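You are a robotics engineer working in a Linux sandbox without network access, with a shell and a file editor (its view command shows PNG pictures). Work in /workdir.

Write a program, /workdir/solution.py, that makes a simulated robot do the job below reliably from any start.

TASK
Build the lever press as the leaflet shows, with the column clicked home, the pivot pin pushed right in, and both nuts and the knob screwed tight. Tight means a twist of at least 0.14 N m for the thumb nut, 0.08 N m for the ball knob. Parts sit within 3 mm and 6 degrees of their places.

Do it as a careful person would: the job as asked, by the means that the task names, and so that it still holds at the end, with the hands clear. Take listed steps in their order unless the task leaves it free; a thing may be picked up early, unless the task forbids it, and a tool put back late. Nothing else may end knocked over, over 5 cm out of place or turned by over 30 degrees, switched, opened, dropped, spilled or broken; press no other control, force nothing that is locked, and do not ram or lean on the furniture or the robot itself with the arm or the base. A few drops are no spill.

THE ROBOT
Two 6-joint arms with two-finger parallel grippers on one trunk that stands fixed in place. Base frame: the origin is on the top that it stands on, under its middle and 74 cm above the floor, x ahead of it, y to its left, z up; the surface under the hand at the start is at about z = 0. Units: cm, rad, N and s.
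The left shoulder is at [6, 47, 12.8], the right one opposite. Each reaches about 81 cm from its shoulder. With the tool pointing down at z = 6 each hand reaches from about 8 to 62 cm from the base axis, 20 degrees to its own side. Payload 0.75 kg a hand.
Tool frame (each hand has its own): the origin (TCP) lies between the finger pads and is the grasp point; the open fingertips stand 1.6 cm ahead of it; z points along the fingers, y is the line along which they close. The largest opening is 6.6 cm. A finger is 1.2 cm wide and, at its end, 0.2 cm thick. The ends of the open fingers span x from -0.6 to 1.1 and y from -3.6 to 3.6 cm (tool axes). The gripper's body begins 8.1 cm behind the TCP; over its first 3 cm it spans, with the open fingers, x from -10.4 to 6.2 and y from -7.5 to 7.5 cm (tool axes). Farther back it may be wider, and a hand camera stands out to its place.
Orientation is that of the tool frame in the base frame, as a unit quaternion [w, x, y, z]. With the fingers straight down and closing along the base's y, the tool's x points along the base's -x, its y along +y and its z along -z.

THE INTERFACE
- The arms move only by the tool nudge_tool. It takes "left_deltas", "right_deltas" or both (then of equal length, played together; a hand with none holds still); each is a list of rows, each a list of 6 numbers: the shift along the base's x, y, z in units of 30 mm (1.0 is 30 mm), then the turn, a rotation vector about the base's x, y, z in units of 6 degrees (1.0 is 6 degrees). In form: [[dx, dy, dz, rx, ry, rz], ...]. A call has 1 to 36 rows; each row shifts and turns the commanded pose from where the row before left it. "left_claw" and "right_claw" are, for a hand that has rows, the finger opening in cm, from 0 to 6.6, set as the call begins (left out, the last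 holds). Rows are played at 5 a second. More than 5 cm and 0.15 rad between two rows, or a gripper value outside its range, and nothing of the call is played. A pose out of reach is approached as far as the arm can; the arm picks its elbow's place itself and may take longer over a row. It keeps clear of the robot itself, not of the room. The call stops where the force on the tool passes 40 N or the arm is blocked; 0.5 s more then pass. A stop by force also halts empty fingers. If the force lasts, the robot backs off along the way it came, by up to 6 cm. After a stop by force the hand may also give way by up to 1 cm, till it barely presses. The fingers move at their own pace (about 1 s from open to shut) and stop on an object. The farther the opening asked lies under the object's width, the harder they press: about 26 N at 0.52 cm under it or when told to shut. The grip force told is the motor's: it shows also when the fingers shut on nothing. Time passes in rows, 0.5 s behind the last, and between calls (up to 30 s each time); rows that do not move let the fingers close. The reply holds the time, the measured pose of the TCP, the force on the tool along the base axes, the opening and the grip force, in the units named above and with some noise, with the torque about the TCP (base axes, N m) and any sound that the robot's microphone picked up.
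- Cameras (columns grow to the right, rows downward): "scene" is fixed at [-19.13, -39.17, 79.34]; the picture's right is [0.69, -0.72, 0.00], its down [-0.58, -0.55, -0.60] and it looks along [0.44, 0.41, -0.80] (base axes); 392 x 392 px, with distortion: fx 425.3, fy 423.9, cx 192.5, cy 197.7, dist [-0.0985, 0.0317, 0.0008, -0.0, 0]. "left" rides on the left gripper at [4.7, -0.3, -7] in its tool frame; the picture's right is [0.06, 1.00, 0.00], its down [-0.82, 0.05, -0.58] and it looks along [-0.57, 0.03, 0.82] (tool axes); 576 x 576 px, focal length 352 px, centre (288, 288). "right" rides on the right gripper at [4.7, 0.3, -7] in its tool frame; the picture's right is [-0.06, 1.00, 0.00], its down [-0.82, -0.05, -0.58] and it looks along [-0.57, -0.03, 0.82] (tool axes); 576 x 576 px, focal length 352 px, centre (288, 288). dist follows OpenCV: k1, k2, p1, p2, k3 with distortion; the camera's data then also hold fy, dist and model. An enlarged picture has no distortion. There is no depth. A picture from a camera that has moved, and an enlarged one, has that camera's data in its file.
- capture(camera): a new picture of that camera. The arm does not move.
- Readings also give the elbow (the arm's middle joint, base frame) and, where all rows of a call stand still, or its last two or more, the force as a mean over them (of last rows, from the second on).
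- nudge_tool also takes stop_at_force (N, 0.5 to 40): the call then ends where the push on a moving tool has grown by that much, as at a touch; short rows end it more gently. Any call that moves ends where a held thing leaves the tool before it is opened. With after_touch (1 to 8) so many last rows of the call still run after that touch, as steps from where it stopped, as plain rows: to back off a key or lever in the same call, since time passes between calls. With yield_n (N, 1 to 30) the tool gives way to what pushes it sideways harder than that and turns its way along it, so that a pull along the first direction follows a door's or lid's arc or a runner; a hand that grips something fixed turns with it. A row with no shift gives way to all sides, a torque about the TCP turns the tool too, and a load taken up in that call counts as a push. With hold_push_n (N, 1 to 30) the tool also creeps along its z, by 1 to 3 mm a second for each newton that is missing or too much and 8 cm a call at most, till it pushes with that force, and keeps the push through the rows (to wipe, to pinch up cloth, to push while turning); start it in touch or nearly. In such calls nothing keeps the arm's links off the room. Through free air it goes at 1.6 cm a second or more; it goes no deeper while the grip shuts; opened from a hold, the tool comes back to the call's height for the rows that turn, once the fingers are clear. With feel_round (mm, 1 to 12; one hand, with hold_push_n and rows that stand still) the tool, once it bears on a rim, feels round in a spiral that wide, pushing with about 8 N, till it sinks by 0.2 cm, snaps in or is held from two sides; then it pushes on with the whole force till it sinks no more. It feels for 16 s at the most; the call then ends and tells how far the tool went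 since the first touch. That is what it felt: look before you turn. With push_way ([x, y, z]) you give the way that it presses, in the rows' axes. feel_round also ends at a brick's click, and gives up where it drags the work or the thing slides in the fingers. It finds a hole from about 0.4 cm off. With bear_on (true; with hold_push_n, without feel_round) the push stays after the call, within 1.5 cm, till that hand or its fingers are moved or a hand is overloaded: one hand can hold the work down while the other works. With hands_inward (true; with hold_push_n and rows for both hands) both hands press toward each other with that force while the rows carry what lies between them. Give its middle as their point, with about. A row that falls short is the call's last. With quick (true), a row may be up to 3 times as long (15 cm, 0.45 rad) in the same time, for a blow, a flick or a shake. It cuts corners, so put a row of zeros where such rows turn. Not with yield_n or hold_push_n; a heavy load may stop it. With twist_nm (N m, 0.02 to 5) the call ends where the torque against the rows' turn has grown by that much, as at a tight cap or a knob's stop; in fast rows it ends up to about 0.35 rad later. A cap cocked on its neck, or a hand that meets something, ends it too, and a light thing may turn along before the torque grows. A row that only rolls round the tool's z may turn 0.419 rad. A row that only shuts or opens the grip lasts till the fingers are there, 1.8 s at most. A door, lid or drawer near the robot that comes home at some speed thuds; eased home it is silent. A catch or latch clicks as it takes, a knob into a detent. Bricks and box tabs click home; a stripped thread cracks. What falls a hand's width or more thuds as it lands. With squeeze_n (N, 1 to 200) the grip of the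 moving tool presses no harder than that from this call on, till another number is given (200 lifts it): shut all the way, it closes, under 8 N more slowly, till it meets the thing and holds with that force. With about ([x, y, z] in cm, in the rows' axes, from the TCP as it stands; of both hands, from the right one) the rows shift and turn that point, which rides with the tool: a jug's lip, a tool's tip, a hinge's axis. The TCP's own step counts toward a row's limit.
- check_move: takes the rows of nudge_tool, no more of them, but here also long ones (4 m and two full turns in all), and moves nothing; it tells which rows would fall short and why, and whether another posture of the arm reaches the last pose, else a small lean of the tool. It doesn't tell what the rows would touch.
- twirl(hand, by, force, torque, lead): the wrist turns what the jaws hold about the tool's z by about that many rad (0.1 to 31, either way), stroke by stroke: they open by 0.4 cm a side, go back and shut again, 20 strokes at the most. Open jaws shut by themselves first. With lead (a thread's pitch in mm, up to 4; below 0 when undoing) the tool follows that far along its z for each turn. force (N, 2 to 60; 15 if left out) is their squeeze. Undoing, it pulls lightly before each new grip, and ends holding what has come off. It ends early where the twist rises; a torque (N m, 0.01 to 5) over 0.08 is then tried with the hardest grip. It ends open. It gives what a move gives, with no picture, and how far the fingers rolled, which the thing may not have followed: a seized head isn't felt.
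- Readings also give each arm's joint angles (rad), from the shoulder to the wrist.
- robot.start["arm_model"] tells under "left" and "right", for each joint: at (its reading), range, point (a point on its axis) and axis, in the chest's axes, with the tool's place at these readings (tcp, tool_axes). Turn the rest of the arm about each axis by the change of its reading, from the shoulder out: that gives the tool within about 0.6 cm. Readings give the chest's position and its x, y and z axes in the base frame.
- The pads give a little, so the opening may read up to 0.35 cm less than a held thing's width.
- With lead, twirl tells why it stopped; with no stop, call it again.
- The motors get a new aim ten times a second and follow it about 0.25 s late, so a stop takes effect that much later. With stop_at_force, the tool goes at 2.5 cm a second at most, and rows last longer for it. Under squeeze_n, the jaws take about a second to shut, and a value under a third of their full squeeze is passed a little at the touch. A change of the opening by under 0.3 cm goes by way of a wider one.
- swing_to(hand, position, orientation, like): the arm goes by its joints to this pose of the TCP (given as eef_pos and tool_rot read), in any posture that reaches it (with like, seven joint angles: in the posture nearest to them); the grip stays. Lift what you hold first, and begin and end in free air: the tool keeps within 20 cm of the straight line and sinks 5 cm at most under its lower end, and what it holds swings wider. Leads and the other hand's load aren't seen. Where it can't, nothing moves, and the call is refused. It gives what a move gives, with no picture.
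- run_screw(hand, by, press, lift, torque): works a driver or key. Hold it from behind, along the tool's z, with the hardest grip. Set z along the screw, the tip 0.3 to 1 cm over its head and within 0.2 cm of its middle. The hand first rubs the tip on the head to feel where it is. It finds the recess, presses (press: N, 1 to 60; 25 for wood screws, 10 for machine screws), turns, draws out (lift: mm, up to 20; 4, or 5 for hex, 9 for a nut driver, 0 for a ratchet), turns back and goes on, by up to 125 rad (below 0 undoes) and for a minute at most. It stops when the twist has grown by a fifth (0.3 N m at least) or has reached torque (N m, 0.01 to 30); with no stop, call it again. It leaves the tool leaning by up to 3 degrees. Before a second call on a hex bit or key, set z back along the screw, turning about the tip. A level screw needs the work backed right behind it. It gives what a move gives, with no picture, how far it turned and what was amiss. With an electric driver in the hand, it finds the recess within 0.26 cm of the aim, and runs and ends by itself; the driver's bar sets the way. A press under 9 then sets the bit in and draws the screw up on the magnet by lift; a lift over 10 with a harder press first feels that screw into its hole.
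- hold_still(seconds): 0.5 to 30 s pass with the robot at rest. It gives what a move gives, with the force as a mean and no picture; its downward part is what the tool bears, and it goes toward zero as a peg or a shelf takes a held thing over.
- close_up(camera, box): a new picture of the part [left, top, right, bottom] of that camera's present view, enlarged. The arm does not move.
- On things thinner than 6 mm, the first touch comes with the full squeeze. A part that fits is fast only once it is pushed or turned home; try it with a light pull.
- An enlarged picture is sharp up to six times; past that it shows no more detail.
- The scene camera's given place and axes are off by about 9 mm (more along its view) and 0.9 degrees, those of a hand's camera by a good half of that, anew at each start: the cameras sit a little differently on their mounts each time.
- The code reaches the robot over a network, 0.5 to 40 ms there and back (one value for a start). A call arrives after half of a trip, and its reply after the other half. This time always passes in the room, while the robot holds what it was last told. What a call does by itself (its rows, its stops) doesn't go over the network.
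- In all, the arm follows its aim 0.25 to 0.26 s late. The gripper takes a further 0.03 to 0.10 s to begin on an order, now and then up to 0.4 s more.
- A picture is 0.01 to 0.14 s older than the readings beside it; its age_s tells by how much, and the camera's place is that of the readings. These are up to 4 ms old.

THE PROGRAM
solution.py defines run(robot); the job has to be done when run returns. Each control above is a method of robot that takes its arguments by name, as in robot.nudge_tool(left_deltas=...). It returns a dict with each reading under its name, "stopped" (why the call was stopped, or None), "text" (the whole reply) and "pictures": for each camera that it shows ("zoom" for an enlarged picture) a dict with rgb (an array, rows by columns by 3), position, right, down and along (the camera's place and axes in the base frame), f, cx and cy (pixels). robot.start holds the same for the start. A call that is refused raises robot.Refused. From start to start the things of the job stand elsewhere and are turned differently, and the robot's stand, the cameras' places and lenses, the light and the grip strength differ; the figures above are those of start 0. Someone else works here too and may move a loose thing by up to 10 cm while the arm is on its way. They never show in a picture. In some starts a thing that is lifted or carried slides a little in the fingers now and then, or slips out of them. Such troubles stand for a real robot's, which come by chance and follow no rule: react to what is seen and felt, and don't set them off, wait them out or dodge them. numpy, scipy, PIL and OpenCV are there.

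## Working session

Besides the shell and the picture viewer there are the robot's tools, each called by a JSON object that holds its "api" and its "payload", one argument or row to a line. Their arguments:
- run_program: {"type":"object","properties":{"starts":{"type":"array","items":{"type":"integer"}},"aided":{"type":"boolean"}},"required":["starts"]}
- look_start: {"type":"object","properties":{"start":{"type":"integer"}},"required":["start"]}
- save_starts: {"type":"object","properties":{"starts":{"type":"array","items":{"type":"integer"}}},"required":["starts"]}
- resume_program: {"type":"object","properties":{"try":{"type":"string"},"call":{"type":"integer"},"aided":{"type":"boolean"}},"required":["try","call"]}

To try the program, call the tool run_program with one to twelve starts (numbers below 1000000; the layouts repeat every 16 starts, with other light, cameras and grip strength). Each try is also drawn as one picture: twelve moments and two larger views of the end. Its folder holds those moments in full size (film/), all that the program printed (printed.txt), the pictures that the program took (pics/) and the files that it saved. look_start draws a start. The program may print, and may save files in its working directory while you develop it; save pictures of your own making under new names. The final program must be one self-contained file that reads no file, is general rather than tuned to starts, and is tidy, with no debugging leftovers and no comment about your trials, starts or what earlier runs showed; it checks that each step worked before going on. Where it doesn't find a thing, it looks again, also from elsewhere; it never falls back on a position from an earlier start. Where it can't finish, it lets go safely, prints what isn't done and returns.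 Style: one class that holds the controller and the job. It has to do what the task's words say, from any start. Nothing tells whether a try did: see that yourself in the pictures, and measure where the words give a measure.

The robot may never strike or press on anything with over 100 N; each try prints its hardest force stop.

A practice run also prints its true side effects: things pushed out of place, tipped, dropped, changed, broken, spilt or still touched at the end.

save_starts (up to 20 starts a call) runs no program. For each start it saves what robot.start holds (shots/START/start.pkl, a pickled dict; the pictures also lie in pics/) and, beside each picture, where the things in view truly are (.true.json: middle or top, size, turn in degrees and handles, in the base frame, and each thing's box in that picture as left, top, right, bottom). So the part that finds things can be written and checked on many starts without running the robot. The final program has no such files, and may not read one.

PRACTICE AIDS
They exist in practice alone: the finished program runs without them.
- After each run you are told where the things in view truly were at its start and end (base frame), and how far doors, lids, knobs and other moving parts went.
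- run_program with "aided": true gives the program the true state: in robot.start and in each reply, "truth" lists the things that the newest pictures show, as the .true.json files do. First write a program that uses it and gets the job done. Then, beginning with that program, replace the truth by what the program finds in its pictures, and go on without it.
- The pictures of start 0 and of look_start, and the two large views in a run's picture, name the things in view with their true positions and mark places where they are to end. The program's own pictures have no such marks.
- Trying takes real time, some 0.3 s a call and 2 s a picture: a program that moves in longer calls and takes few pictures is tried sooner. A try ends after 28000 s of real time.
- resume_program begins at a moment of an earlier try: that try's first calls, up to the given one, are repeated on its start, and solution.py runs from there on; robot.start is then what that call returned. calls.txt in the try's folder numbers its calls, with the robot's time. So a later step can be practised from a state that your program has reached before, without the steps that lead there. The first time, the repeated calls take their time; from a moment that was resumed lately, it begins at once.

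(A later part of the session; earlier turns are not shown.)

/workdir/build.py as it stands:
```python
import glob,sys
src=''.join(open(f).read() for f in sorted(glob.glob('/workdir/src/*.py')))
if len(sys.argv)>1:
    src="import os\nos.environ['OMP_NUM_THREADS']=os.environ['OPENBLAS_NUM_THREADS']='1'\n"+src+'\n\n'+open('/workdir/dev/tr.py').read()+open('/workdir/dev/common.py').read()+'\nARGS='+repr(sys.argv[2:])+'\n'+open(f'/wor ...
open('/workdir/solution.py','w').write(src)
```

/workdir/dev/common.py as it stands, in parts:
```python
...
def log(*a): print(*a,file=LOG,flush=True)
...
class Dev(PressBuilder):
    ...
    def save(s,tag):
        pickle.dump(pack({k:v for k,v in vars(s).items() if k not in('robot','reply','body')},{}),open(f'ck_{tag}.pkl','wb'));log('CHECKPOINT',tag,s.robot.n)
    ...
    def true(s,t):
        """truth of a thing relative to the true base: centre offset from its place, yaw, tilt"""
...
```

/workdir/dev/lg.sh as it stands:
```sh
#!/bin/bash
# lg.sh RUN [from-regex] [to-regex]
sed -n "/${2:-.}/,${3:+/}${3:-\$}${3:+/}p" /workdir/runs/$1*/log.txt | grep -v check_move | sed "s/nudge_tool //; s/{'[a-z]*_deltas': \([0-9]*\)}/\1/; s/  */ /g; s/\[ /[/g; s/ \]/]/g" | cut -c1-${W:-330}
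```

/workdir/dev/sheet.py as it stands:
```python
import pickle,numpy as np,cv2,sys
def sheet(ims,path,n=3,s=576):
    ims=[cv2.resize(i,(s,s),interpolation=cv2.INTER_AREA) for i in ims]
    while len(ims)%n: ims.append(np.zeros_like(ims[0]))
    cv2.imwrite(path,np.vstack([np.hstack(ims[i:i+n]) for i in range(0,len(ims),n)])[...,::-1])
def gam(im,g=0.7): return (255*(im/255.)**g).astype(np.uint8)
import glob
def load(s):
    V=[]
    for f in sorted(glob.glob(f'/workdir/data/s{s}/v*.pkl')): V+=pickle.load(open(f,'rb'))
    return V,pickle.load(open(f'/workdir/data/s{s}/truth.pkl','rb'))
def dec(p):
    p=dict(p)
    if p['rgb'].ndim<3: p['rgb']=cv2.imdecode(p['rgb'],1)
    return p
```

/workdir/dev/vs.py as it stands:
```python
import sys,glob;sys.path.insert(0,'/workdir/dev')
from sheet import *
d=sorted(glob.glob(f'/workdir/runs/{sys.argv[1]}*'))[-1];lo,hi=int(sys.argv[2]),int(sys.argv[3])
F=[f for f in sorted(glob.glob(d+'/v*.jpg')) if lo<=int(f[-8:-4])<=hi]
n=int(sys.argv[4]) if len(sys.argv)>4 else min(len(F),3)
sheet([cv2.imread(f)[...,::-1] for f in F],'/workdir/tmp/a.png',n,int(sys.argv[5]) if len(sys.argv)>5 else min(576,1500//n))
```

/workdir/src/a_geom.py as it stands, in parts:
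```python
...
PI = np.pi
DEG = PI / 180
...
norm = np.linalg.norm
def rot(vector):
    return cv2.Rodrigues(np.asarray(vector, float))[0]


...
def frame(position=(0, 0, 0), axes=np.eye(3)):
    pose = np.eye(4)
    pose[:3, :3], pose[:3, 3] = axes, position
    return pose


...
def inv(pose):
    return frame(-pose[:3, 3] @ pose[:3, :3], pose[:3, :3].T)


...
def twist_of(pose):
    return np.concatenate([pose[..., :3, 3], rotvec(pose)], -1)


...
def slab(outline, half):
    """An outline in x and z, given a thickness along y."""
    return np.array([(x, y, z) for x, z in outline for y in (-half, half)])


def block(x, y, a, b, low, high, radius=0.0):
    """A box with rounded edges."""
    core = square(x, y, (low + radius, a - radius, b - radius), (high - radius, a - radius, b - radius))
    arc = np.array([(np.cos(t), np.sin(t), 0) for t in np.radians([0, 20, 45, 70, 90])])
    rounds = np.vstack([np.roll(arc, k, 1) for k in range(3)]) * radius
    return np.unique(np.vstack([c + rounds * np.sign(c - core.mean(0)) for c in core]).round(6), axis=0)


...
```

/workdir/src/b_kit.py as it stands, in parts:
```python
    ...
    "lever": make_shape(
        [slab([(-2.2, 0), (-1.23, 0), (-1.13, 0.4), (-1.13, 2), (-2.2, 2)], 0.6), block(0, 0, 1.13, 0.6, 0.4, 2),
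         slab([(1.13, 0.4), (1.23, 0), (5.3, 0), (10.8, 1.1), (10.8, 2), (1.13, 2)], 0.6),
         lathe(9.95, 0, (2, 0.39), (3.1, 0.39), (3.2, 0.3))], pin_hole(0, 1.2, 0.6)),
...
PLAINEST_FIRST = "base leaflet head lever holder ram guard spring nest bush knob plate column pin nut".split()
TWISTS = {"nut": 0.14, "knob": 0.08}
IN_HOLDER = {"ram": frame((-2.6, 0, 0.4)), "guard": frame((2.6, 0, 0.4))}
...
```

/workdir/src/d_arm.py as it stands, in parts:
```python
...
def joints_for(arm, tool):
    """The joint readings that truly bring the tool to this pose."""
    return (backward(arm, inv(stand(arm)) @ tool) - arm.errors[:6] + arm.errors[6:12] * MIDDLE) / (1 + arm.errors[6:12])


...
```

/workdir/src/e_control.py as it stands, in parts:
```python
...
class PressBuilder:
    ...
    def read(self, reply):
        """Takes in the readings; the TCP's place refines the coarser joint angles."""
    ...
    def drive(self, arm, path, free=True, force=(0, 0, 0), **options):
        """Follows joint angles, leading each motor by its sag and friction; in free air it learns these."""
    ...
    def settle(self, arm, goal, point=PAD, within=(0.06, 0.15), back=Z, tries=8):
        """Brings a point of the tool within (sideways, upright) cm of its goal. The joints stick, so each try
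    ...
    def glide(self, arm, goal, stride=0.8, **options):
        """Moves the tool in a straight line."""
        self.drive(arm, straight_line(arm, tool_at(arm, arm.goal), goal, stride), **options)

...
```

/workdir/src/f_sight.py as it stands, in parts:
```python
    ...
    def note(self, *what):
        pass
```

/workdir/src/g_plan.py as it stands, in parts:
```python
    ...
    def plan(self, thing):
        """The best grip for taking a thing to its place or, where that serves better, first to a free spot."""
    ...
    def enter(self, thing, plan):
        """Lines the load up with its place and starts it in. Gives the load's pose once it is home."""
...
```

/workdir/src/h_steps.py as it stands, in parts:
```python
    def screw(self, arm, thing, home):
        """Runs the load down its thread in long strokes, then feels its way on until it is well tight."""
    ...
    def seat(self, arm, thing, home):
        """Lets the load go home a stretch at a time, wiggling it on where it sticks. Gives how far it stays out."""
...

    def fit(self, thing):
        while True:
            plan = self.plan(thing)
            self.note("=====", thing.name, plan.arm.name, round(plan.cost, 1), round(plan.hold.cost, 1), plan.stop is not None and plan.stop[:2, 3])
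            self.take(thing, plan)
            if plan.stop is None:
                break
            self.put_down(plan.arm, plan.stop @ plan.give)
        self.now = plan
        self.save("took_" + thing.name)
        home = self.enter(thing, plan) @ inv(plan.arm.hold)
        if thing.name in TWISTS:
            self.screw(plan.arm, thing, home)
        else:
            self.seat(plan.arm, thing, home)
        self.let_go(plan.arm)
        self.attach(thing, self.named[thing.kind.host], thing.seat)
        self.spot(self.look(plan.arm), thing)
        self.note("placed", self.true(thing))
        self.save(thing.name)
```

```bash
cd /workdir && dev/lg.sh 038 | grep -v "^ #.* [0-9]* $" | head -80; ls runs/038*/ | head -40; ls runs/038*/film; ls tmp | head -50; ls data pics
```

```text
 ===== lever right 1.9 0.0 False
 fit#541 lever 0.78 len 43 [0.01 -0.01 -0.08] [-0.93 -0.55 0.12]
 fit#544 lever 0.74 len 25 [0.06 0.03 0.02] [-0. 0.12 -0.34]
 fit#546 lever 0.75 len 24 [0.04 -0.03 0.] [0.04 0.23 -0.08]
 took [0. -0.01 -0.17] 1.16
 fit#549 lever held 0.78 len 24 [0.16 -0.01 -0.05] [0.22 0.22 0.14]
CHECKPOINT took_lever 549
 fit#552 lever held 0.80 len 24 [-0.04 0. 0.06] [-0.28 0.23 -0.13]
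 fit#552 head 0.67 len 48 [-0.17 -0.03 0.11] [0.34 0.42 0.43]
 fit#555 lever held 0.78 len 23 [0. -0. 0.07] [0.13 0.47 0.04]
 fit#555 head 0.77 len 12 [0.01 0. -0.13] [0.01 0.2 -0.24]
 settled [0.02 0.01 2.4] TRUE [-0. 0. 2.3] yaw 0 tilt 0 z [19.1, 22.4] base [24.1, -1.8] 53 0
 entered [-0.06 0.07 1.3] TRUE [-0.06 0.08 1.3] yaw 0 tilt 0 z [18.0, 21.3] base [24.1, -1.8] 53 0
 entered [-0.06 0.07 1.3] TRUE [-0.06 0.08 1.3] yaw 0 tilt 0 z [18.0, 21.3] base [24.1, -1.8] 53 0
 fit#563 lever held 0.77 len 23 [0.01 0. 0.03] [-0.03 0.18 -0.05]
 entered [-0.06 0.08 1.32] TRUE [-0.06 0.08 1.3] yaw 0 tilt 0 z [18.0, 21.3] base [24.1, -1.8] 53 0
 left [-0.05 0. 0.48] TRUE [-0.14 0.02 0.4] yaw 0 tilt 1 z [17.1, 20.5] base [24.1, -1.8] 53 0
 wiggled [-0.09 -0.15 0.44] TRUE [-0.22 -0.04 0.4] yaw 0 tilt 0 z [17.1, 20.4] base [24.1, -1.8] 53 0
 left [-0.07 -0.12 0.41] TRUE [-0.22 -0.04 0.3] yaw 0 tilt 1 z [17.0, 20.4] base [24.1, -1.8] 53 0
 wiggled [-0.13 -0.08 0.39] TRUE [-0.2 0.1 0.3] yaw 0 tilt 1 z [17.0, 20.4] base [24.1, -1.8] 53 0
 left [-0.12 -0.05 0.36] TRUE [-0.2 0.1 0.3] yaw 0 tilt 1 z [16.9, 20.4] base [24.1, -1.8] 53 0
 wiggled [-0.1 -0.02 0.33] TRUE [-0.14 0.02 0.2] yaw 0 tilt 2 z [16.8, 20.5] base [24.1, -1.8] 53 0
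 fit#573 lever 0.71 len 27 [0.09 -0.01 -0.16] [0.06 0.65 -0.16]
 placed TRUE [0.5 0. -0.1] yaw 0 tilt 5 z [16.1, 20.5] base [24.1, -1.8] 53 0
CHECKPOINT lever 573
 ===== pin right 1.9 0.1 False
 fit#594 pin 0.63 len 20 [0.02 0.08 0.12] [-0.23 0.1 -0.03]
 fit#597 pin 0.66 len 20 [-0. 0.06 -0.02] [0.02 0.02 -0.06]
 fit#599 pin 0.70 len 19 [0. 0.01 -0.] [0.11 -0.08 -0.11]
 took [0.06 0. -0.04] 1.86
 fit#602 pin held 0.69 len 16 [0.01 -0.06 0.09] [0.42 -0.16 0.07]
CHECKPOINT took_pin 602
 fit#605 pin held 0.59 len 16 [-0.01 0.18 -0.3] [1.99 0.06 -0.33]
 fit#605 head 0.74 len 33 [-0.07 0.09 0.06] [-0.04 0.72 -0.46]
 fit#608 pin held 0.62 len 16 [0.01 -0.07 0.24] [-3.24 0.12 0.25]
 fit#608 head 0.72 len 31 [-0.04 -0.03 -0.01] [0.1 0.15 0.14]
 settled [2.76 -2.12 0.05] TRUE [0.13 -3.52 -0.] yaw 0 tilt 91 z [17.1, 18.9] base [24.1, -1.8] 53 0
 entered [1.79 -1.39 -0.03] TRUE [0.17 -2.24 -0.1] yaw 0 tilt 90 z [17.0, 18.8] base [24.1, -1.8] 53 0
 entered [1.79 -1.39 -0.03] TRUE [0.17 -2.24 -0.1] yaw 0 tilt 90 z [17.0, 18.8] base [24.1, -1.8] 53 0
 fit#612 pin held 0.69 len 13 [0. -0.06 0.02] [-2.54 0.15 -0.16]
 entered [1.85 -1.43 -0.14] TRUE [0.17 -2.24 -0.1] yaw 0 tilt 90 z [17.0, 18.8] base [24.1, -1.8] 53 0
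 left [1.56 -1.18 0.05] TRUE [0.21 -1.96 -0.] yaw -1 tilt 91 z [17.0, 18.9] base [24.1, -1.8] 53 1
 wiggled [1.64 -1.19 -0.08] TRUE [0.21 -1.96 -0.1] yaw 0 tilt 94 z [16.9, 18.9] base [24.1, -1.8] 53 0
 left [1.31 -0.93 0.06] TRUE [0.19 -1.6 0.1] yaw 0 tilt 93 z [17.0, 19.1] base [24.1, -1.7] 53 2
 wiggled [1.12 -0.82 -0.02] TRUE [0.13 -1.52 -0.] yaw 0 tilt 95 z [17.0, 19.1] base [24.0, -1.7] 53 2
 left [0.69 -0.55 0.15] TRUE [0.12 -1.02 0.2] yaw -1 tilt 94 z [17.1, 19.2] base [24.0, -1.7] 53 4
 wiggled [0.24 -0.18 0.06] TRUE [0.18 -0.6 0.2] yaw 0 tilt 98 z [17.0, 19.4] base [23.9, -1.6] 53 6
 #620 r t=970 4 [24.29 -6.47 18.69] F [1.5 3.5 0.5] w 3.28 0 heard: thud
 fit#622 pin 0.62 len 17 [1.39 -1.67 0.03] [0.14 -0.12 0.91]
 placed TRUE [-12.71 -12.07 -17.1] yaw -69 tilt 90 z [-0.4, 2.2] base [24.1, -1.8] 53 0
CHECKPOINT pin 622
 ===== knob right 4.2 0.0 [11. 6.]
 fit#663 knob 0.88 len 9 [0.13 0.01 -0.33] [0.01 0.07 0.]
 fit#666 knob 0.88 len 9 [0.02 -0.01 0.05] [0.01 0.01 0.]
 fit#668 knob 0.87 len 9 [0.01 -0.03 0.09] [0.01 0. 0.]
 took [-0.13 -0.04 -0.28] 2.69
 fit#671 knob held 0.87 len 7 [-0. 0.07 0.12] [-0.34 -0.01 -0.02]
 fit#675 knob held 0.88 len 7 [-0.01 -0.01 0.] [0.02 -0.02 -0.02]
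 fit#681 knob 0.89 len 9 [0.02 -0.06 -0.31] [0.11 -0.03 0.01]
calls.txt
ck_lever.pkl
ck_pin.pkl
ck_took_lever.pkl
ck_took_pin.pkl
film
film.png
log.txt
pics
printed.txt
solution.py
v0541.jpg
v0544.jpg
v0546.jpg
v0549.jpg
v0552.jpg
v0555.jpg
v0563.jpg
v0573.jpg
v0594.jpg
v0597.jpg
v0599.jpg
v0602.jpg
v0605.jpg
v0608.jpg
v0612.jpg
v0622.jpg
v0663.jpg
v0666.jpg
v0668.jpg
v0671.jpg
v0675.jpg
v0681.jpg
00_753s.png
01_792s.png
02_792s.png
03_835s.png
04_835s.png
05_880s.png
06_880s.png
07_928s.png
08_928s.png
09_983s.png
10_983s.png
11_1016s.png
a.png
a0.1.png
a1.3.png
all.png
all.py
b.png
leaf.png
log.txt
o1.txt
par0.json
t.py
data:
cal11.pkl
cal6.pkl
cal7.pkl
calall.pkl
guard.pkl
s11
s6
s7
sv
v1.pkl
v2.pkl

pics:
```

View /workdir/tmp/leaf.png

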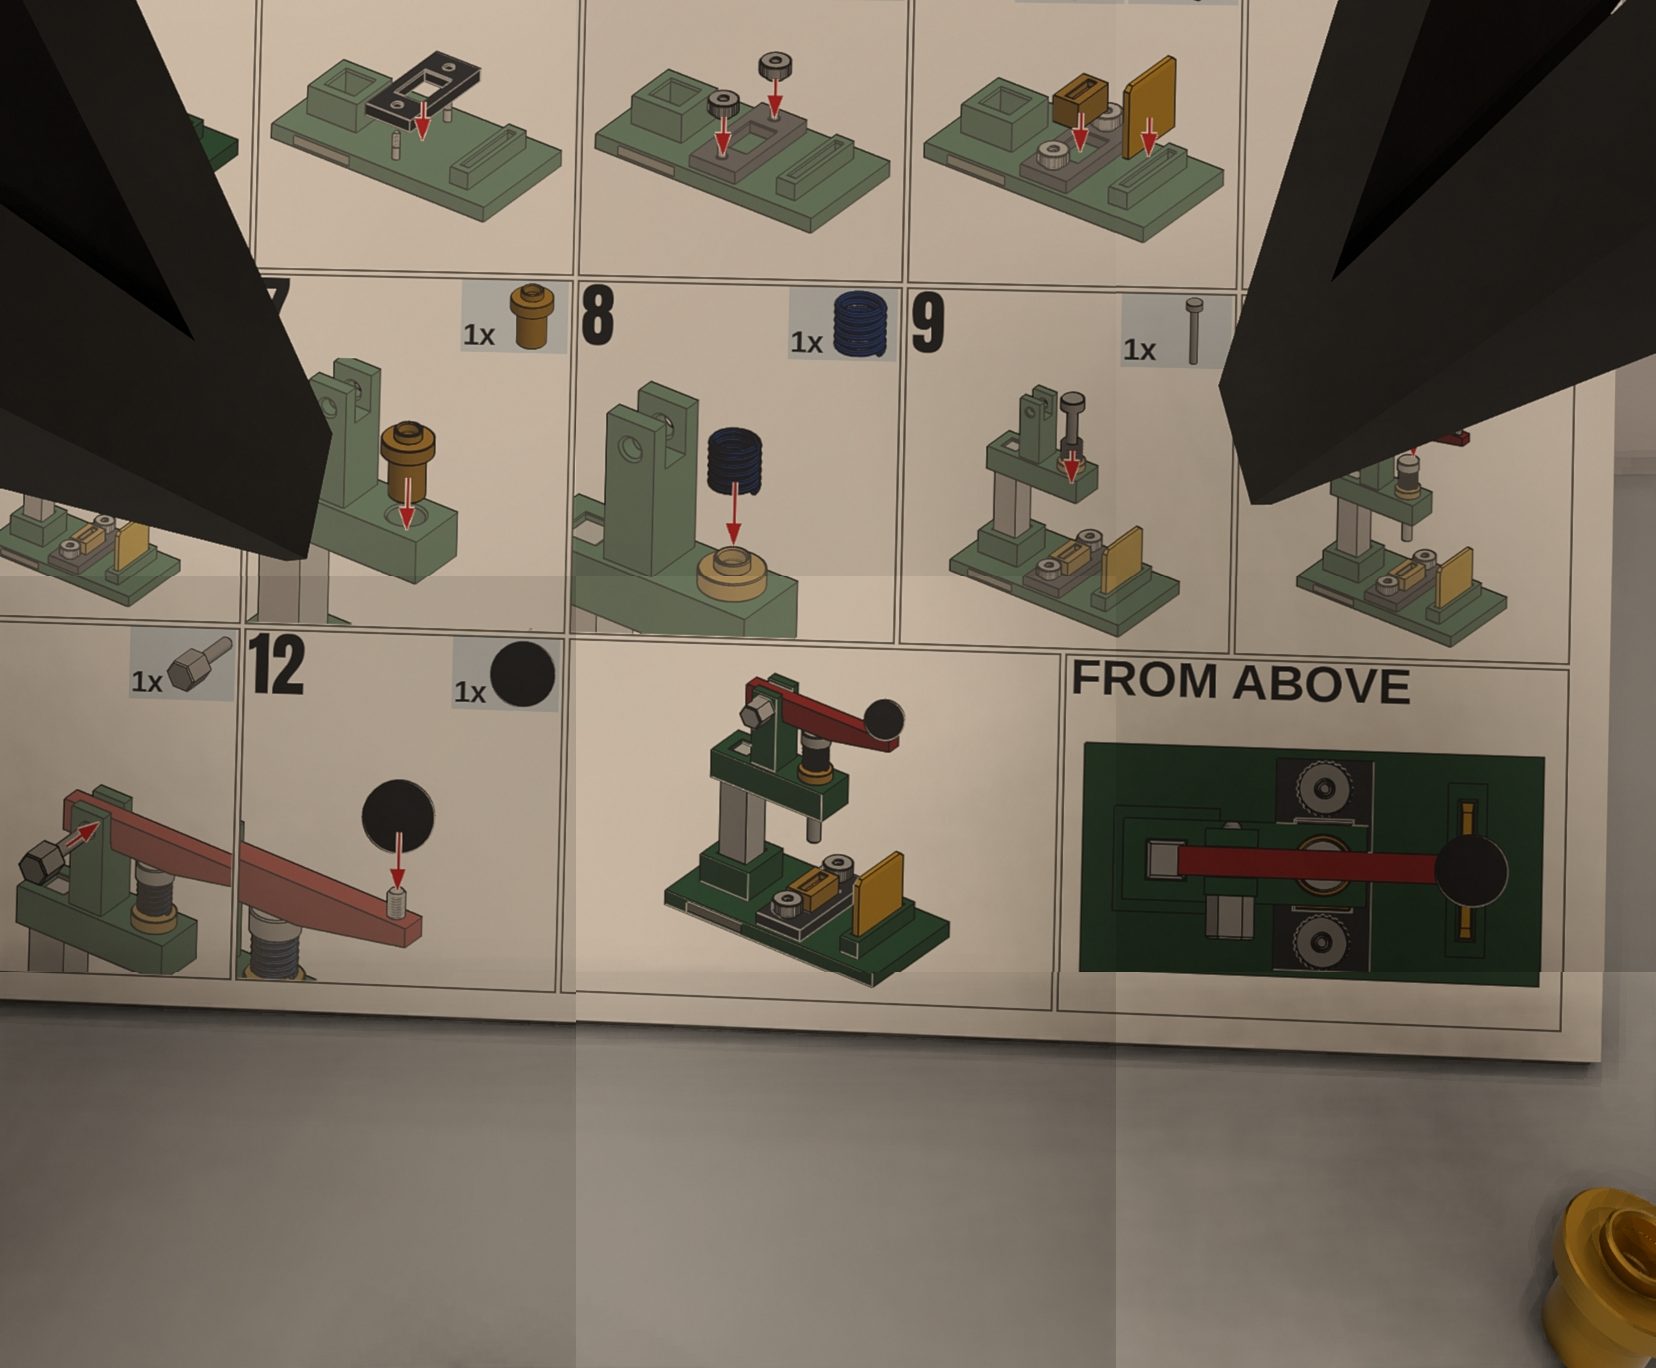

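```bash
cd /workdir && python3 dev/vs.py 038 555 612 3 500; ls runs/038*/pics | head -60
```

```text
595_right.json
595_right.png
603_right.json
603_right.png
606_right.json
606_right.png
608_right.json
608_right.png
612_right.json
612_right.png
615_right.json
615_right.png
618_right.json
618_right.png
626_right.json
626_right.png
636_right.json
636_right.png
658_right.json
658_right.png
661_right.json
661_right.png
663_right.json
663_right.png
666_right.json
666_right.png
669_right.json
669_right.png
672_right.json
672_right.png
676_right.json
676_right.png
686_right.json
686_right.png
728_right.json
728_right.png
731_right.json
731_right.png
733_right.json
733_right.png
736_right.json
736_right.png
740_right.json
740_right.png
746_right.json
746_right.png
```

View /workdir/tmp/a.png

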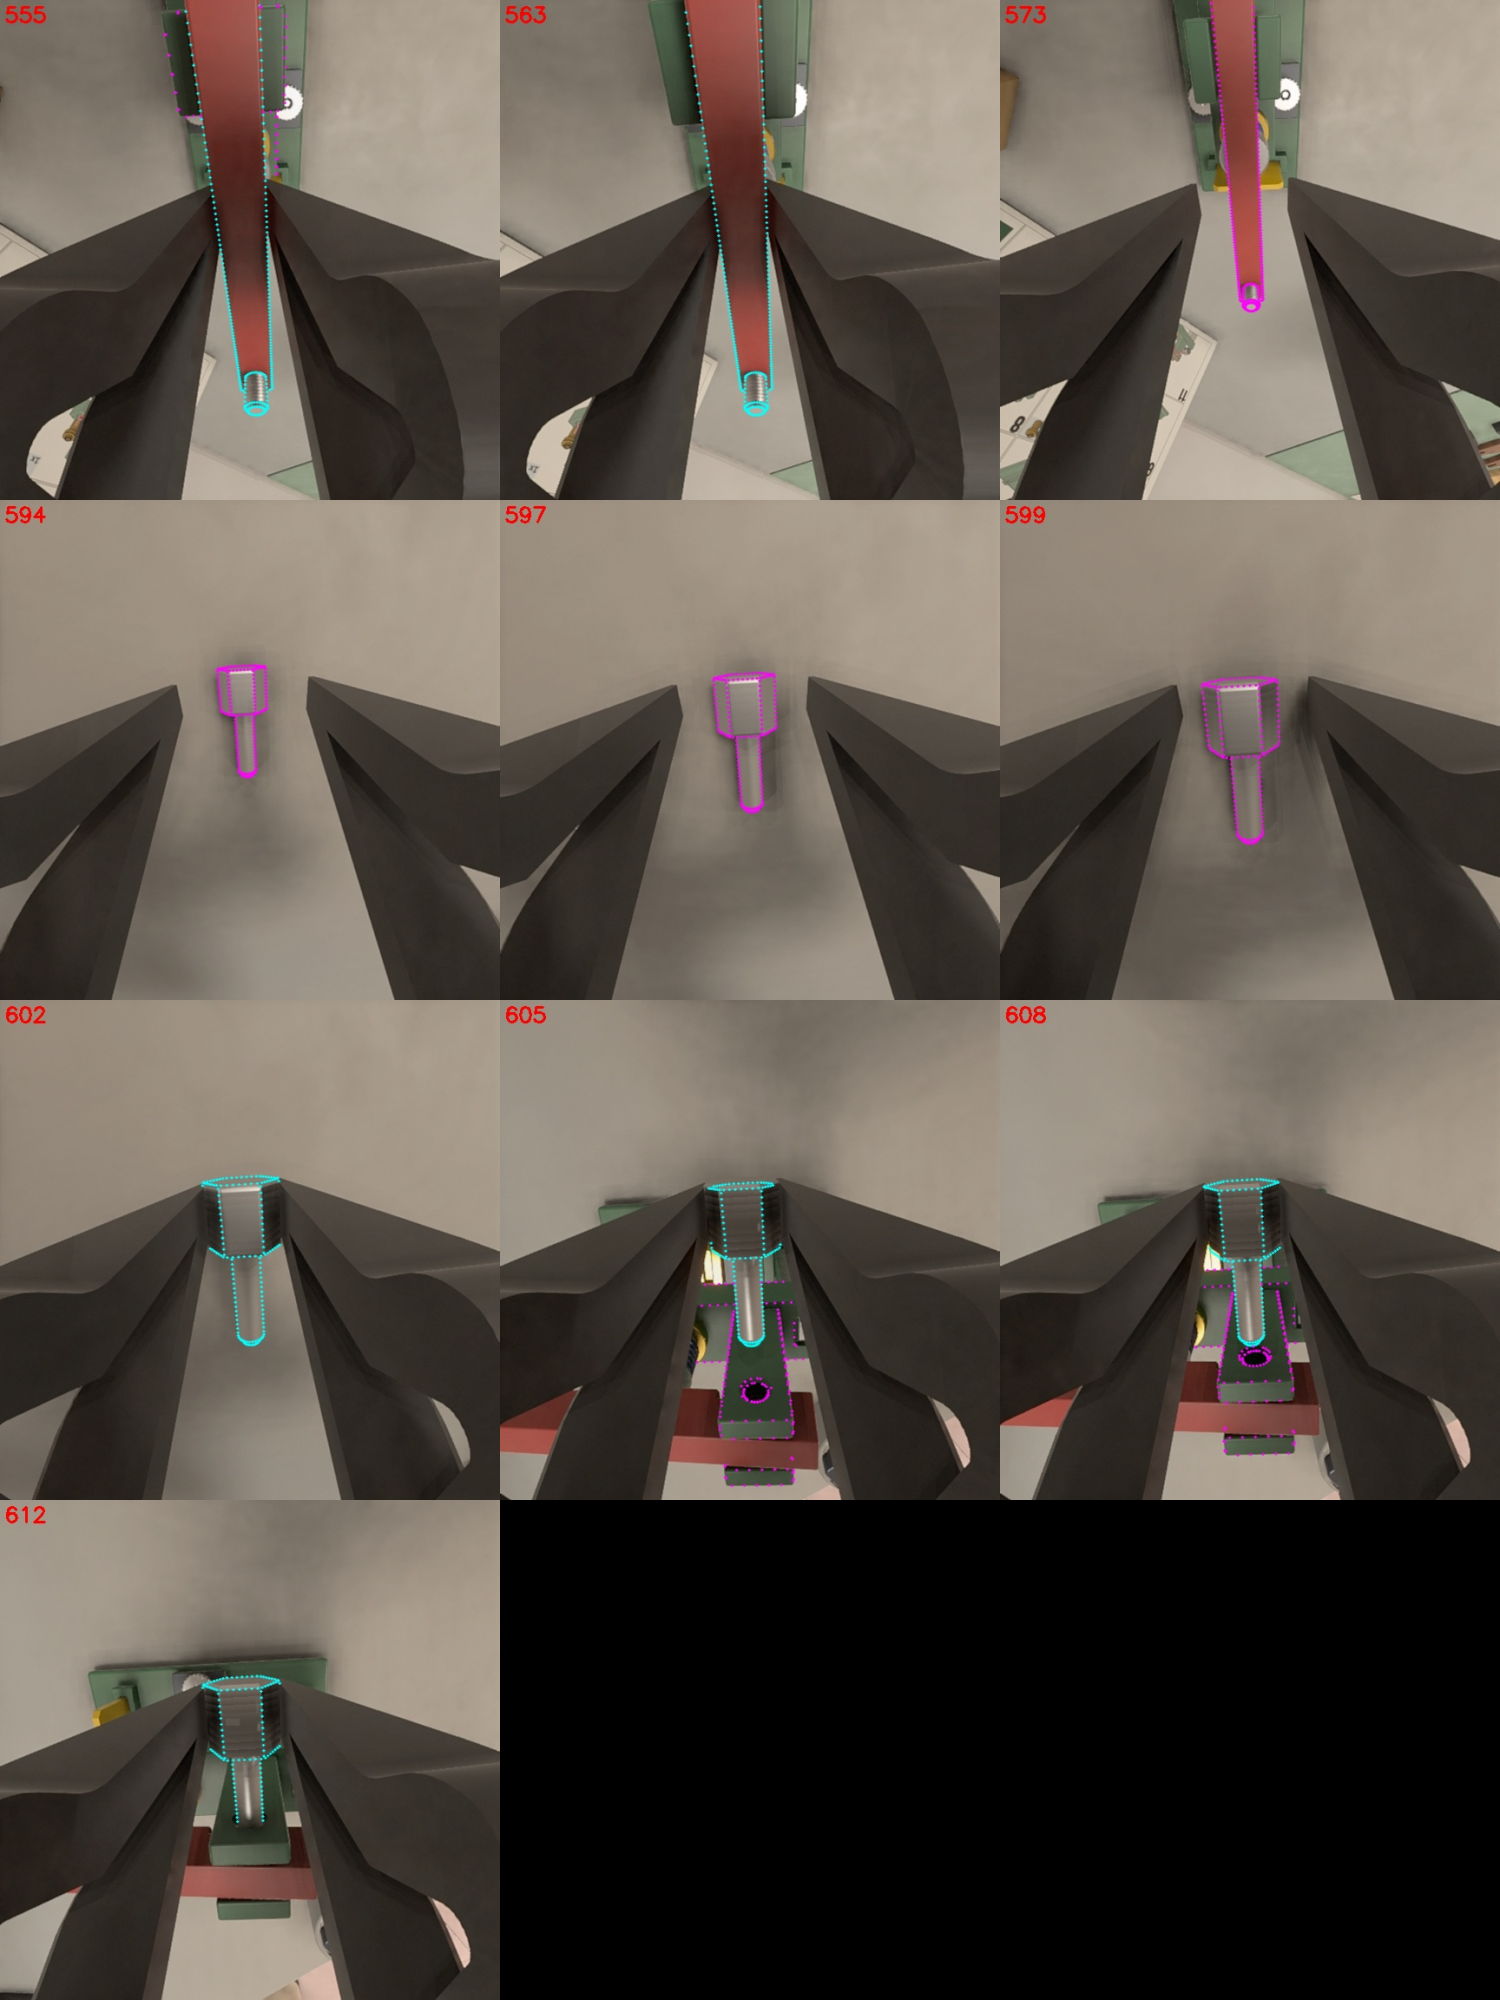

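```bash
cd /workdir && dev/lg.sh 038 "fit#555 head" "CHECKPOINT lever" | cut -c1-150; dev/lg.sh 038 "fit#608 head" "CHECKPOINT pin" | grep "^ #" | cut -c1-150; cat runs/038*/printed.txt | tail -5; sed -n 590,640p runs/038*/calls.txt | cut -c1-100 | head -30
```

```text
 fit#555 head 0.77 len 12 [0.01 0. -0.13] [0.01 0.2 -0.24]
 #556 r t=892 3 [25.57 -2.65 21.89] F [-9.9 -19.3 -11.1] w 1.16 33 
 #557 swing_to r t=893 {} [24.7 -2.18 21.07] F [11.6 26.9 7.4] w 1.16 32 
 #558 r t=894 3 [25.53 -2.59 21.79] F [-11.5 -24.1 -13.9] w 1.16 33 
 #559 swing_to r t=895 {} [24.76 -2.11 20.84] F [13.1 28.5 6.4] w 1.16 33 
 #560 r t=896 3 [25.54 -2.63 21.87] F [-11.1 -22.8 -13.8] w 1.16 32 
 #561 swing_to r t=897 {} [24.64 -2.11 21.] F [11.9 25.8 6.9] w 1.16 33 
 settled [0.02 0.01 2.4] TRUE [-0. 0. 2.3] yaw 0 tilt 0 z [19.1, 22.4] base [24.1, -1.8] 53 0
 #562 r t=899 6 [24.56 -2.07 19.91] F [12.7 25.8 6.2] w 1.16 33 
 entered [-0.06 0.07 1.3] TRUE [-0.06 0.08 1.3] yaw 0 tilt 0 z [18.0, 21.3] base [24.1, -1.8] 53 0
 entered [-0.06 0.07 1.3] TRUE [-0.06 0.08 1.3] yaw 0 tilt 0 z [18.0, 21.3] base [24.1, -1.8] 53 0
 fit#563 lever held 0.77 len 23 [0.01 0. 0.03] [-0.03 0.18 -0.05]
 entered [-0.06 0.08 1.32] TRUE [-0.06 0.08 1.3] yaw 0 tilt 0 z [18.0, 21.3] base [24.1, -1.8] 53 0
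 #564 r t=901 6 [24.57 -2.14 19.05] F [10.2 21.7 8.7] w 1.16 33 
 left [-0.05 0. 0.48] TRUE [-0.14 0.02 0.4] yaw 0 tilt 1 z [17.1, 20.5] base [24.1, -1.8] 53 0
 #565 r t=905 17 [24.53 -2.29 19.02] F [4.1 10.3 11.2] w 1.16 33 
 wiggled [-0.09 -0.15 0.44] TRUE [-0.22 -0.04 0.4] yaw 0 tilt 0 z [17.1, 20.4] base [24.1, -1.8] 53 0
 #566 r t=906 2 [24.54 -2.27 18.97] F [8.4 17.7 13.7] w 1.16 33 
 left [-0.07 -0.12 0.41] TRUE [-0.22 -0.04 0.3] yaw 0 tilt 1 z [17.0, 20.4] base [24.1, -1.8] 53 0
 #567 r t=910 17 [24.49 -2.22 18.96] F [-0.3 -2.6 7.4] w 1.16 34 
 wiggled [-0.13 -0.08 0.39] TRUE [-0.2 0.1 0.3] yaw 0 tilt 1 z [17.0, 20.4] base [24.1, -1.8] 53 0
 #568 r t=910 2 [24.5 -2.19 18.93] F [7.8 19.1 15.2] w 1.16 32 
 left [-0.12 -0.05 0.36] TRUE [-0.2 0.1 0.3] yaw 0 tilt 1 z [16.9, 20.4] base [24.1, -1.8] 53 0
 #569 r t=914 17 [24.52 -2.16 18.91] F [2.3 4.3 12.9] w 1.16 33 
 wiggled [-0.1 -0.02 0.33] TRUE [-0.14 0.02 0.2] yaw 0 tilt 2 z [16.8, 20.5] base [24.1, -1.8] 53 0
 #570 r t=915 2 [24.5 -2.15 18.92] F [5.7 9.6 4.2] w 1.16 33 
 #571 r t=917 4 [24.49 -2.21 18.95] F [-5.3 -13.1 -7.7] w 2.54 0 
 #572 r t=920 9 [24.44 -2.26 23.51] F [-9.6 -23.7 -13.] w 2.54 0 
 fit#573 lever 0.71 len 27 [0.09 -0.01 -0.16] [0.06 0.65 -0.16]
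 placed TRUE [0.5 0. -0.1] yaw 0 tilt 5 z [16.1, 20.5] base [24.1, -1.8] 53 0
CHECKPOINT lever 573
 #609 r t=948 3 [28.21 -9.35 18.5] F [8.8 21.5 3.7] w 1.86 33 
 #610 swing_to r t=949 {} [26.66 -8.32 18.66] F [-6.8 -18. -7.3] w 1.86 33 
 #611 r t=951 6 [25.71 -7.6 18.59] F [-7.2 -18.5 -7.5] w 1.86 33 
 #613 r t=953 6 [25.45 -7.38 18.64] F [0.5 -19.3 -1.4] w 1.86 33 
 #614 r t=957 17 [25.54 -7.38 18.51] F [7. -2.7 -1.7] w 1.86 33 
 #615 r t=958 5 [25.21 -7.12 18.65] F [-0.4 -23.7 -3.7] w 1.86 33 
 #616 r t=962 17 [25.02 -7.02 18.57] F [5.3 -6.8 -5.5] w 1.86 33 
 #617 r t=964 5 [24.61 -6.75 18.73] F [-1.3 -26.3 -5.9] w 1.86 33 
 #618 r t=968 17 [24.16 -6.38 18.64] F [10.7 5. 4.] w 1.86 33 
 #619 r t=968 2 [24.66 -6.7 18.7] F [2.7 -4.5 -1.3] w 1.86 33 
 #620 r t=970 4 [24.29 -6.47 18.69] F [1.5 3.5 0.5] w 3.28 0 heard: thud
 #621 r t=972 9 [24.25 -6.46 23.19] F [-7.3 -20.5 -10.4] w 3.28 0 
  File "solution.py", line 1333, in fit
    plan = self.plan(thing)
  File "solution.py", line 1204, in plan
    raise Setback(f"there is no grip that takes the {thing.name} to its place")
<run_path>.Setback: there is no grip that takes the knob to its place
590 922.3 s nudge_tool
591 922.4 s check_move
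592 922.4 s check_move
593 928.4 s nudge_tool
594 928.4 s capture
595 929.6 s nudge_tool
596 931.3 s nudge_tool
597 931.4 s capture
598 933.3 s nudge_tool
599 933.4 s capture
600 935.1 s nudge_tool
601 937.1 s nudge_tool
602 937.1 s capture
603 937.3 s check_move
604 944.2 s nudge_tool
605 944.2 s capture
606 945.4 s nudge_tool
607 946.9 s nudge_tool
608 947.0 s capture
609 948.2 s nudge_tool
610 949.0 s swing_to
611 950.8 s nudge_tool
612 950.8 s capture
613 952.6 s nudge_tool
614 956.6 s nudge_tool
615 958.1 s nudge_tool
616 962.1 s nudge_tool
617 963.6 s nudge_tool
618 967.6 s nudge_tool
619 968.5 s nudge_tool
```

```bash
cd /workdir && python3 -c "
import cv2,numpy as np
L=[]
for n in (669,672):
    im=cv2.imread(f'runs/038_start7/pics/{n}_right.png') if __import__('os').path.exists(f'runs/038_start7/pics/{n}_right.png') else None
    if im is None:
        import glob; im=cv2.imread(glob.glob(f'runs/038*/pics/{n}_right.png')[0])
    im=(255*(im/255.)**.6).astype(np.uint8)
    L.append(cv2.resize(im[370:576,190:400],None,fx=3.5,fy=3.5,interpolation=cv2.INTER_CUBIC))
cv2.imwrite('tmp/a.png',np.hstack(L))
"; grep -n lever dev/pm.py; ls data/s7 | head -30; cat dev/par.json 2>/dev/null | head -c 1500
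```

```text
17: lever=dict(px=0.,xd=1.15,xe=1.33,x0=-2.1,x1=10.9,b=.6,h=2.1,z0=.4,xa=1.,xb=1.3,xc=5.,z1=1.2,pz=1.25,pr=.37,pc=.48,sx=9.9,sr=.4,top=3.2),
43:    if n=='lever': return make_shape([slab([(p.x0,0),(-p.xe,0),(-p.xd,p.z0),(-p.xd,p.h),(p.x0,p.h)],p.b),slab([(-p.xd,p.z0),(p.xa,p.z0),(p.xa,p.h),(-p.xd,p.h)],p.b),slab([(p.xa,p.z0),(p.xb,0),(p.xc,0),(p.x1,p.z1),(p.x1,p.h),(p.xa,p.h)],p.b),lathe(p.sx,0,(p.h,p.sr),(p.top-.08,p.sr),(p.top,p.sr-.08))],
48:NAMES={'leaflet':'leaflet','press base':'base','die plate':'plate','thumb nut':'nut','brass nest':'nest','square column':'column','press head':'head','guide bush':'bush','return spring':'spring','steel ram':'ram','finger guard':'guard','wooden holder':'holder','red lever':'lever','pivot pin':'pin','ball knob':'knob'}
truth.pkl
v0.pkl
v1.pkl
v2.pkl
{"finger": {"x0": -0.09839691634973034, "x1": 0.8904735696043674, "y0": 0.00235160925820014, "t": 0.1785400455251837, "z": 1.6054284690370235, "z1": 1.6, "xb0": -2.447881059202, "xb1": 2.262609895954749, "yi": 0.6441529968125456, "yo": 2.909381177418234, "yo1": 2.2}, "base": {"sf": 0.17013260830855936, "a": 9.5, "b": 4.810433024876409, "h": 1.4, "r": 0.31118872801828396, "sx": -6.013992191709761, "sa": 2.2041008747376014, "sh": 3.7942707092728183, "sr": 0.1430316264039616, "ha": 1.2210708348583366, "hc": 1.3873536611495159, "tx": 0.5179887472238718, "ty": 3.2185453843955765, "tr": 0.28338307772179055, "th": 3.6381817653061534, "gx": 6.458101840337771, "ga": 0.7999674200927309, "gb": 3.6091964037537108, "gh": 2.731976183292622, "la": 0.26851777878766037, "lb": 2.8351643432093043, "lc": 0.1348116193681309}, "head": {"qx": -0.11462770144769707, "qc": 0.0011893513091181325, "x0": -1.9, "x1": 8.2, "b": 1.68545160763851, "h": 2.358762989454539, "r": 0.05719518156650758, "cx": 2.5999957879612485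, "ca": 1.0924324645557872, "cb": 1.3893502827150879, "gap": 0.6369809478288216, "top": 8.767667435232903, "fl": 6.756201454013363, "pz": 7.574916482460266, "pr": 0.41303751417721585, "pc": 0.507989048638195, "ha": 0.8232821815917609, "hx": 6.410591463876969, "hr": 0.9257844462198157, "hc": 1.042031738864811}, "plate": {"a": 1.9728415619622532, "b": 4.4, "h": 0.9444357538343428, "wa": 1.130356235450108, "wb": 1.8363192986440606, "c": 0.09419898342285095, "y": 3.2196309457562426, "r": 0.341493
```

View /workdir/tmp/a.png

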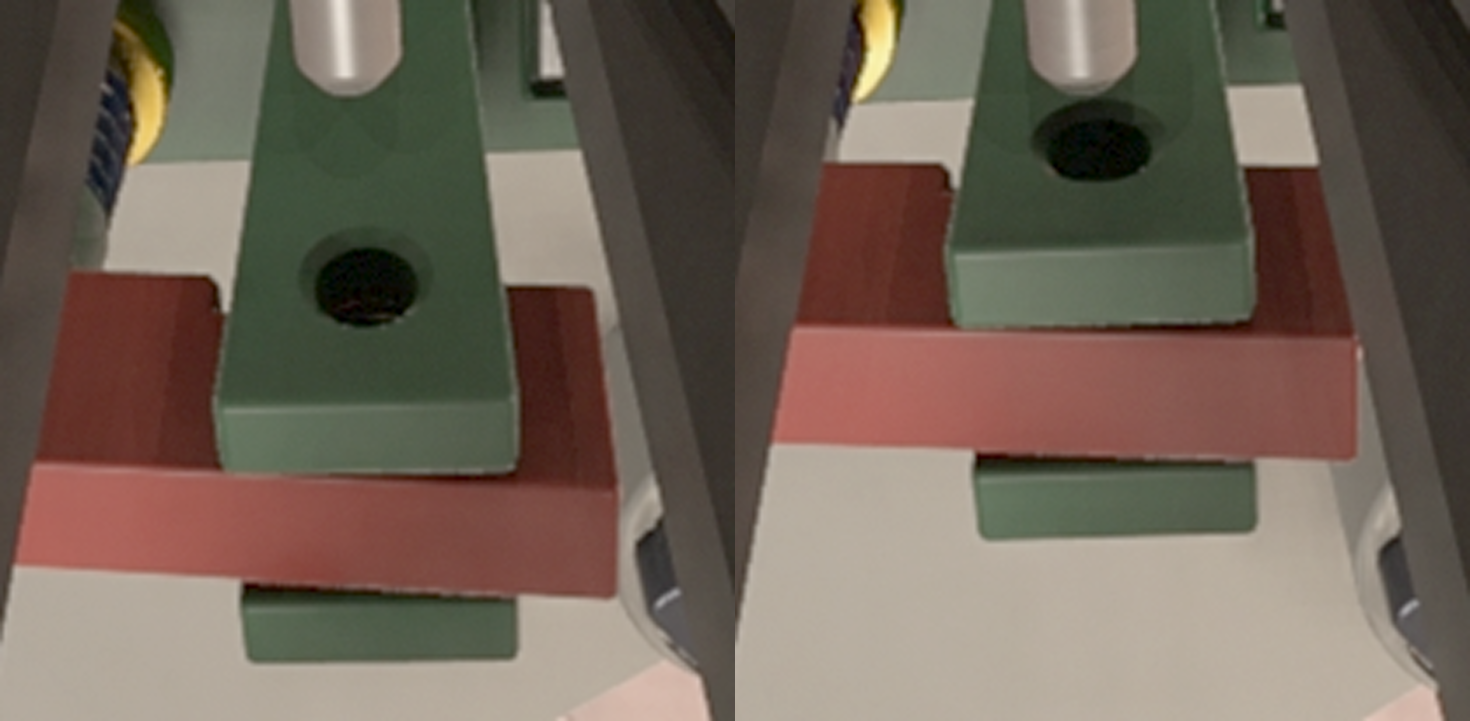

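```bash
cd /workdir && cat > dev/t4.py <<'E'
def run(robot):
    b=Dev(robot,'037','ram');arm=min(b.arms,key=lambda a:norm(a.tool[:3,3]-b.named['ram'].pose[:3,3]))
    T=frame(3*Z)@arm.tool
    for amp,per,n in((0.02,4,12),(0.08,4,12),(0.3,4,12),(0.04,2,12)):
        b.settle(arm,T,within=(.1,.2));out=[]
        for k in [0,0,1,2,3,4,5,4,3,2,1,0]:
            G=frame([.07*k,.07*k,0])@T;j=joints_for(arm,G);arm.goal,arm.sense=j,np.zeros(6)
            b.drive(arm,[j+np.eye(6)[5]*amp*np.cos(i*2*PI/per) for i in range(n)]+[j],free=False)
            out.append((arm.tool-T)[:3,3])
        log('D',amp,per,'\n',np.array(out).T)
E
python3 build.py t4
```

```text
(no output)
```

{"api": "resume_program", "payload": {
  "try": "037",
  "call": 533,
  "aided": true
}}

```text
refused: try: one of 027_start7, 028_start7, 029_start7, 030_start7, 031_start7, 032_start7, 033_start7, 034_start7, 035_start7, 036_start7, 037_start7, 038_start7
```

```bash
cd /workdir && ls runs | tail -3; grep -v "^   #" runs/039*/log.txt
```

```text
036_start7
037_start7
038_start7grep: runs/039*/log.txt: No such file or directory
```

{"api": "resume_program", "payload": {
  "try": "037_start7",
  "call": 533,
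  "aided": true
}}

```text
start 7: the program ran to its end; ended at 1009 s after 62 calls; force stops 0; side effects: none; picture: runs/039_start7/film.png
truly, at the start (base frame, cm): press base middle [24.2, -1.9, 1.9], turned 52.0 degrees; die plate middle [39.5, 14.0, 0.5], turned -87.0 degrees; brass nest middle [40.4, 41.8, 1.2], turned 10.0 degrees; press head middle [15.2, 19.1, 4.4], turned -93.0 degrees; guide bush middle [51.7, -27.4, 1.9], turned 160.0 degrees; return spring middle [37.4, -4.2, 1.1], turned 124.0 degrees; steel ram middle [42.6, -15.5, 5.2], turned -74.0 degrees; finger guard middle [44.1, -20.5, 3.4], turned -74.0 degrees; red lever middle [31.9, -22.7, 1.6], turned -88.0 degrees; pivot pin middle [21.4, -28.6, 0.9], turned -114.0 degrees; thumb nut middle [24.5, 26.5, 0.7], turned 48.0 degrees; thumb nut middle [13.2, 31.8, 0.7], turned -160.0 degrees; square column middle [43.3, 27.5, 5.6], turned -95.0 degrees; ball knob middle [41.7, -44.3, 1.4], turned 52.0 degrees; wooden holder middle [43.3, -18.0, 1.5], turned -74.0 degrees; leaflet middle [60.2, 1.5, 13.3], turned -88.0 degrees
truly, at the end (base frame, cm): press base middle [24.1, -1.8, 1.9], turned 53.0 degrees; die plate middle [24.4, -1.3, 1.9], turned -127.0 degrees; brass nest middle [24.5, -1.4, 2.6], turned -127.0 degrees; press head middle [22.5, -3.9, 14.8], turned 53.0 degrees; guide bush middle [24.4, -1.3, 12.2], turned 140.0 degrees; return spring middle [24.4, -1.3, 14.6], turned -45.0 degrees; steel ram middle [24.4, -1.3, 11.9], turned -157.0 degrees; finger guard middle [28.0, 3.3, 4.4], turned -128.0 degrees; red lever middle [31.9, -22.7, 1.6], turned -88.0 degrees; pivot pin middle [21.4, -28.6, 0.9], turned -114.0 degrees; thumb nut middle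 [21.9, 0.5, 3.1], turned 157.0 degrees; thumb nut middle [27.0, -3.3, 3.1], turned 180.0 degrees; square column middle [20.5, -6.6, 7.0], turned 53.0 degrees; wooden holder middle [43.3, -17.9, 1.5], turned -74.0 degrees; leaflet middle [60.2, 1.5, 13.3], turned -88.0 degrees
```

```bash
cd /workdir; ls runs | tail -3; grep -v "^   #" runs/039*/log.txt
```

```text
037_start7
038_start7
039_start7
D 0.02 4 
 [[ 0.01 -0.08 -0.03 -0.01  0.03  0.01  0.15  0.15  0.08  0.02  0.01 -0.05]
 [ 0.05 -0.05  0.02 -0.05  0.1   0.06  0.15  0.17  0.06  0.06  0.08  0.  ]
 [-0.07 -0.05  0.08  0.43  0.55  0.66  0.66  0.46  0.43  0.41 -0.04 -0.26]]
D 0.08 4 
 [[-0.04 -0.04 -0.06 -0.01  0.07  0.11  0.18  0.1   0.12  0.06 -0.02 -0.08]
 [-0.    0.01  0.05  0.08  0.08  0.15  0.19  0.23  0.22  0.18  0.06  0.05]
 [-0.02 -0.09  0.05  0.42  0.43  0.59  0.69  0.54  0.33  0.22 -0.09 -0.17]]
D 0.3 4 
 [[-0.08 -0.2  -0.36 -0.4  -0.51 -0.56 -0.7  -0.85 -1.08 -1.25 -1.34 -1.54]
 [-0.01  0.02  0.08  0.22  0.31  0.34  0.55  0.64  0.69  0.73  0.71  0.75]
 [-0.    0.03  0.11  0.44  0.73  0.75  0.72  0.65  0.61  0.21  0.08  0.01]]
D 0.04 2 
 [[-0.04 -0.03  0.    0.07  0.12  0.1   0.2   0.25  0.2   0.08  0.07  0.  ]
 [-0.02  0.03  0.08  0.1   0.11  0.11  0.15  0.16  0.19  0.11  0.07  0.08]
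 [ 0.05 -0.17  0.11  0.31  0.48  0.62  0.61  0.45  0.32  0.21 -0.2  -0.26]]
```

```bash
cd /workdir && python3 - <<'E'
import re
p='src/b_kit.py';s=open(p).read()
s=s.replace('''[slab([(-2.2, 0), (-1.23, 0), (-1.13, 0.4), (-1.13, 2), (-2.2, 2)], 0.6), block(0, 0, 1.13, 0.6, 0.4, 2),
         slab([(1.13, 0.4), (1.23, 0),''','''[slab([(-2.2, 0), (-1.23, 0), (-1.13, 0.1), (-1.13, 2), (-2.2, 2)], 0.6), block(0, 0, 1.13, 0.6, 0.4, 2),
         slab([(1.13, 0.1), (1.23, 0),''')
s=s.replace('''TWISTS = {''','''AHEAD = frame((0.35, 0, 0.2), rot(Y * 4 * DEG))
TWISTS = {''')
open(p,'w').write(s)
p='src/h_steps.py';s=open(p).read()
s=s.replace('''    def fit(self, thing):''','''    def hook(self, arm, thing, plan):
        """Sets the lever down ahead of its place, nose first, and draws it back until its notch catches on the fork."""
        plan.give = AHEAD
        home = self.enter(thing, plan) @ inv(AHEAD)
        for shift in ((0, 0, -0.2), (-0.85, 0, -0.3)):
            self.glide(arm, home @ frame(shift) @ AHEAD @ inv(arm.hold), 0.2, free=False)
            self.note("hook", twist_of(inv(home) @ arm.tool @ arm.hold), self.true(thing), self.true(self.named["head"]))

    def fit(self, thing):''')
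s=s.replace('''        home = self.enter(thing, plan) @ inv(plan.arm.hold)
        if thing.name in TWISTS:
            self.screw(plan.arm, thing, home)
        else:
            self.seat(plan.arm, thing, home)
''','''        if thing.name == "lever":
            self.hook(plan.arm, thing, plan)
        elif thing.name in TWISTS:
            self.screw(plan.arm, thing, self.enter(thing, plan) @ inv(plan.arm.hold))
        else:
            self.seat(plan.arm, thing, self.enter(thing, plan) @ inv(plan.arm.hold))
''')
open(p,'w').write(s)
E
cat > dev/t4.py <<'E'
def run(robot):
    b=Dev(robot,'037','ram');t=b.named['lever']
    for k in range(4):
        b.fit(t);b.save('lever%d'%k)
E
python3 build.py t4
```

```text
(no output)
```

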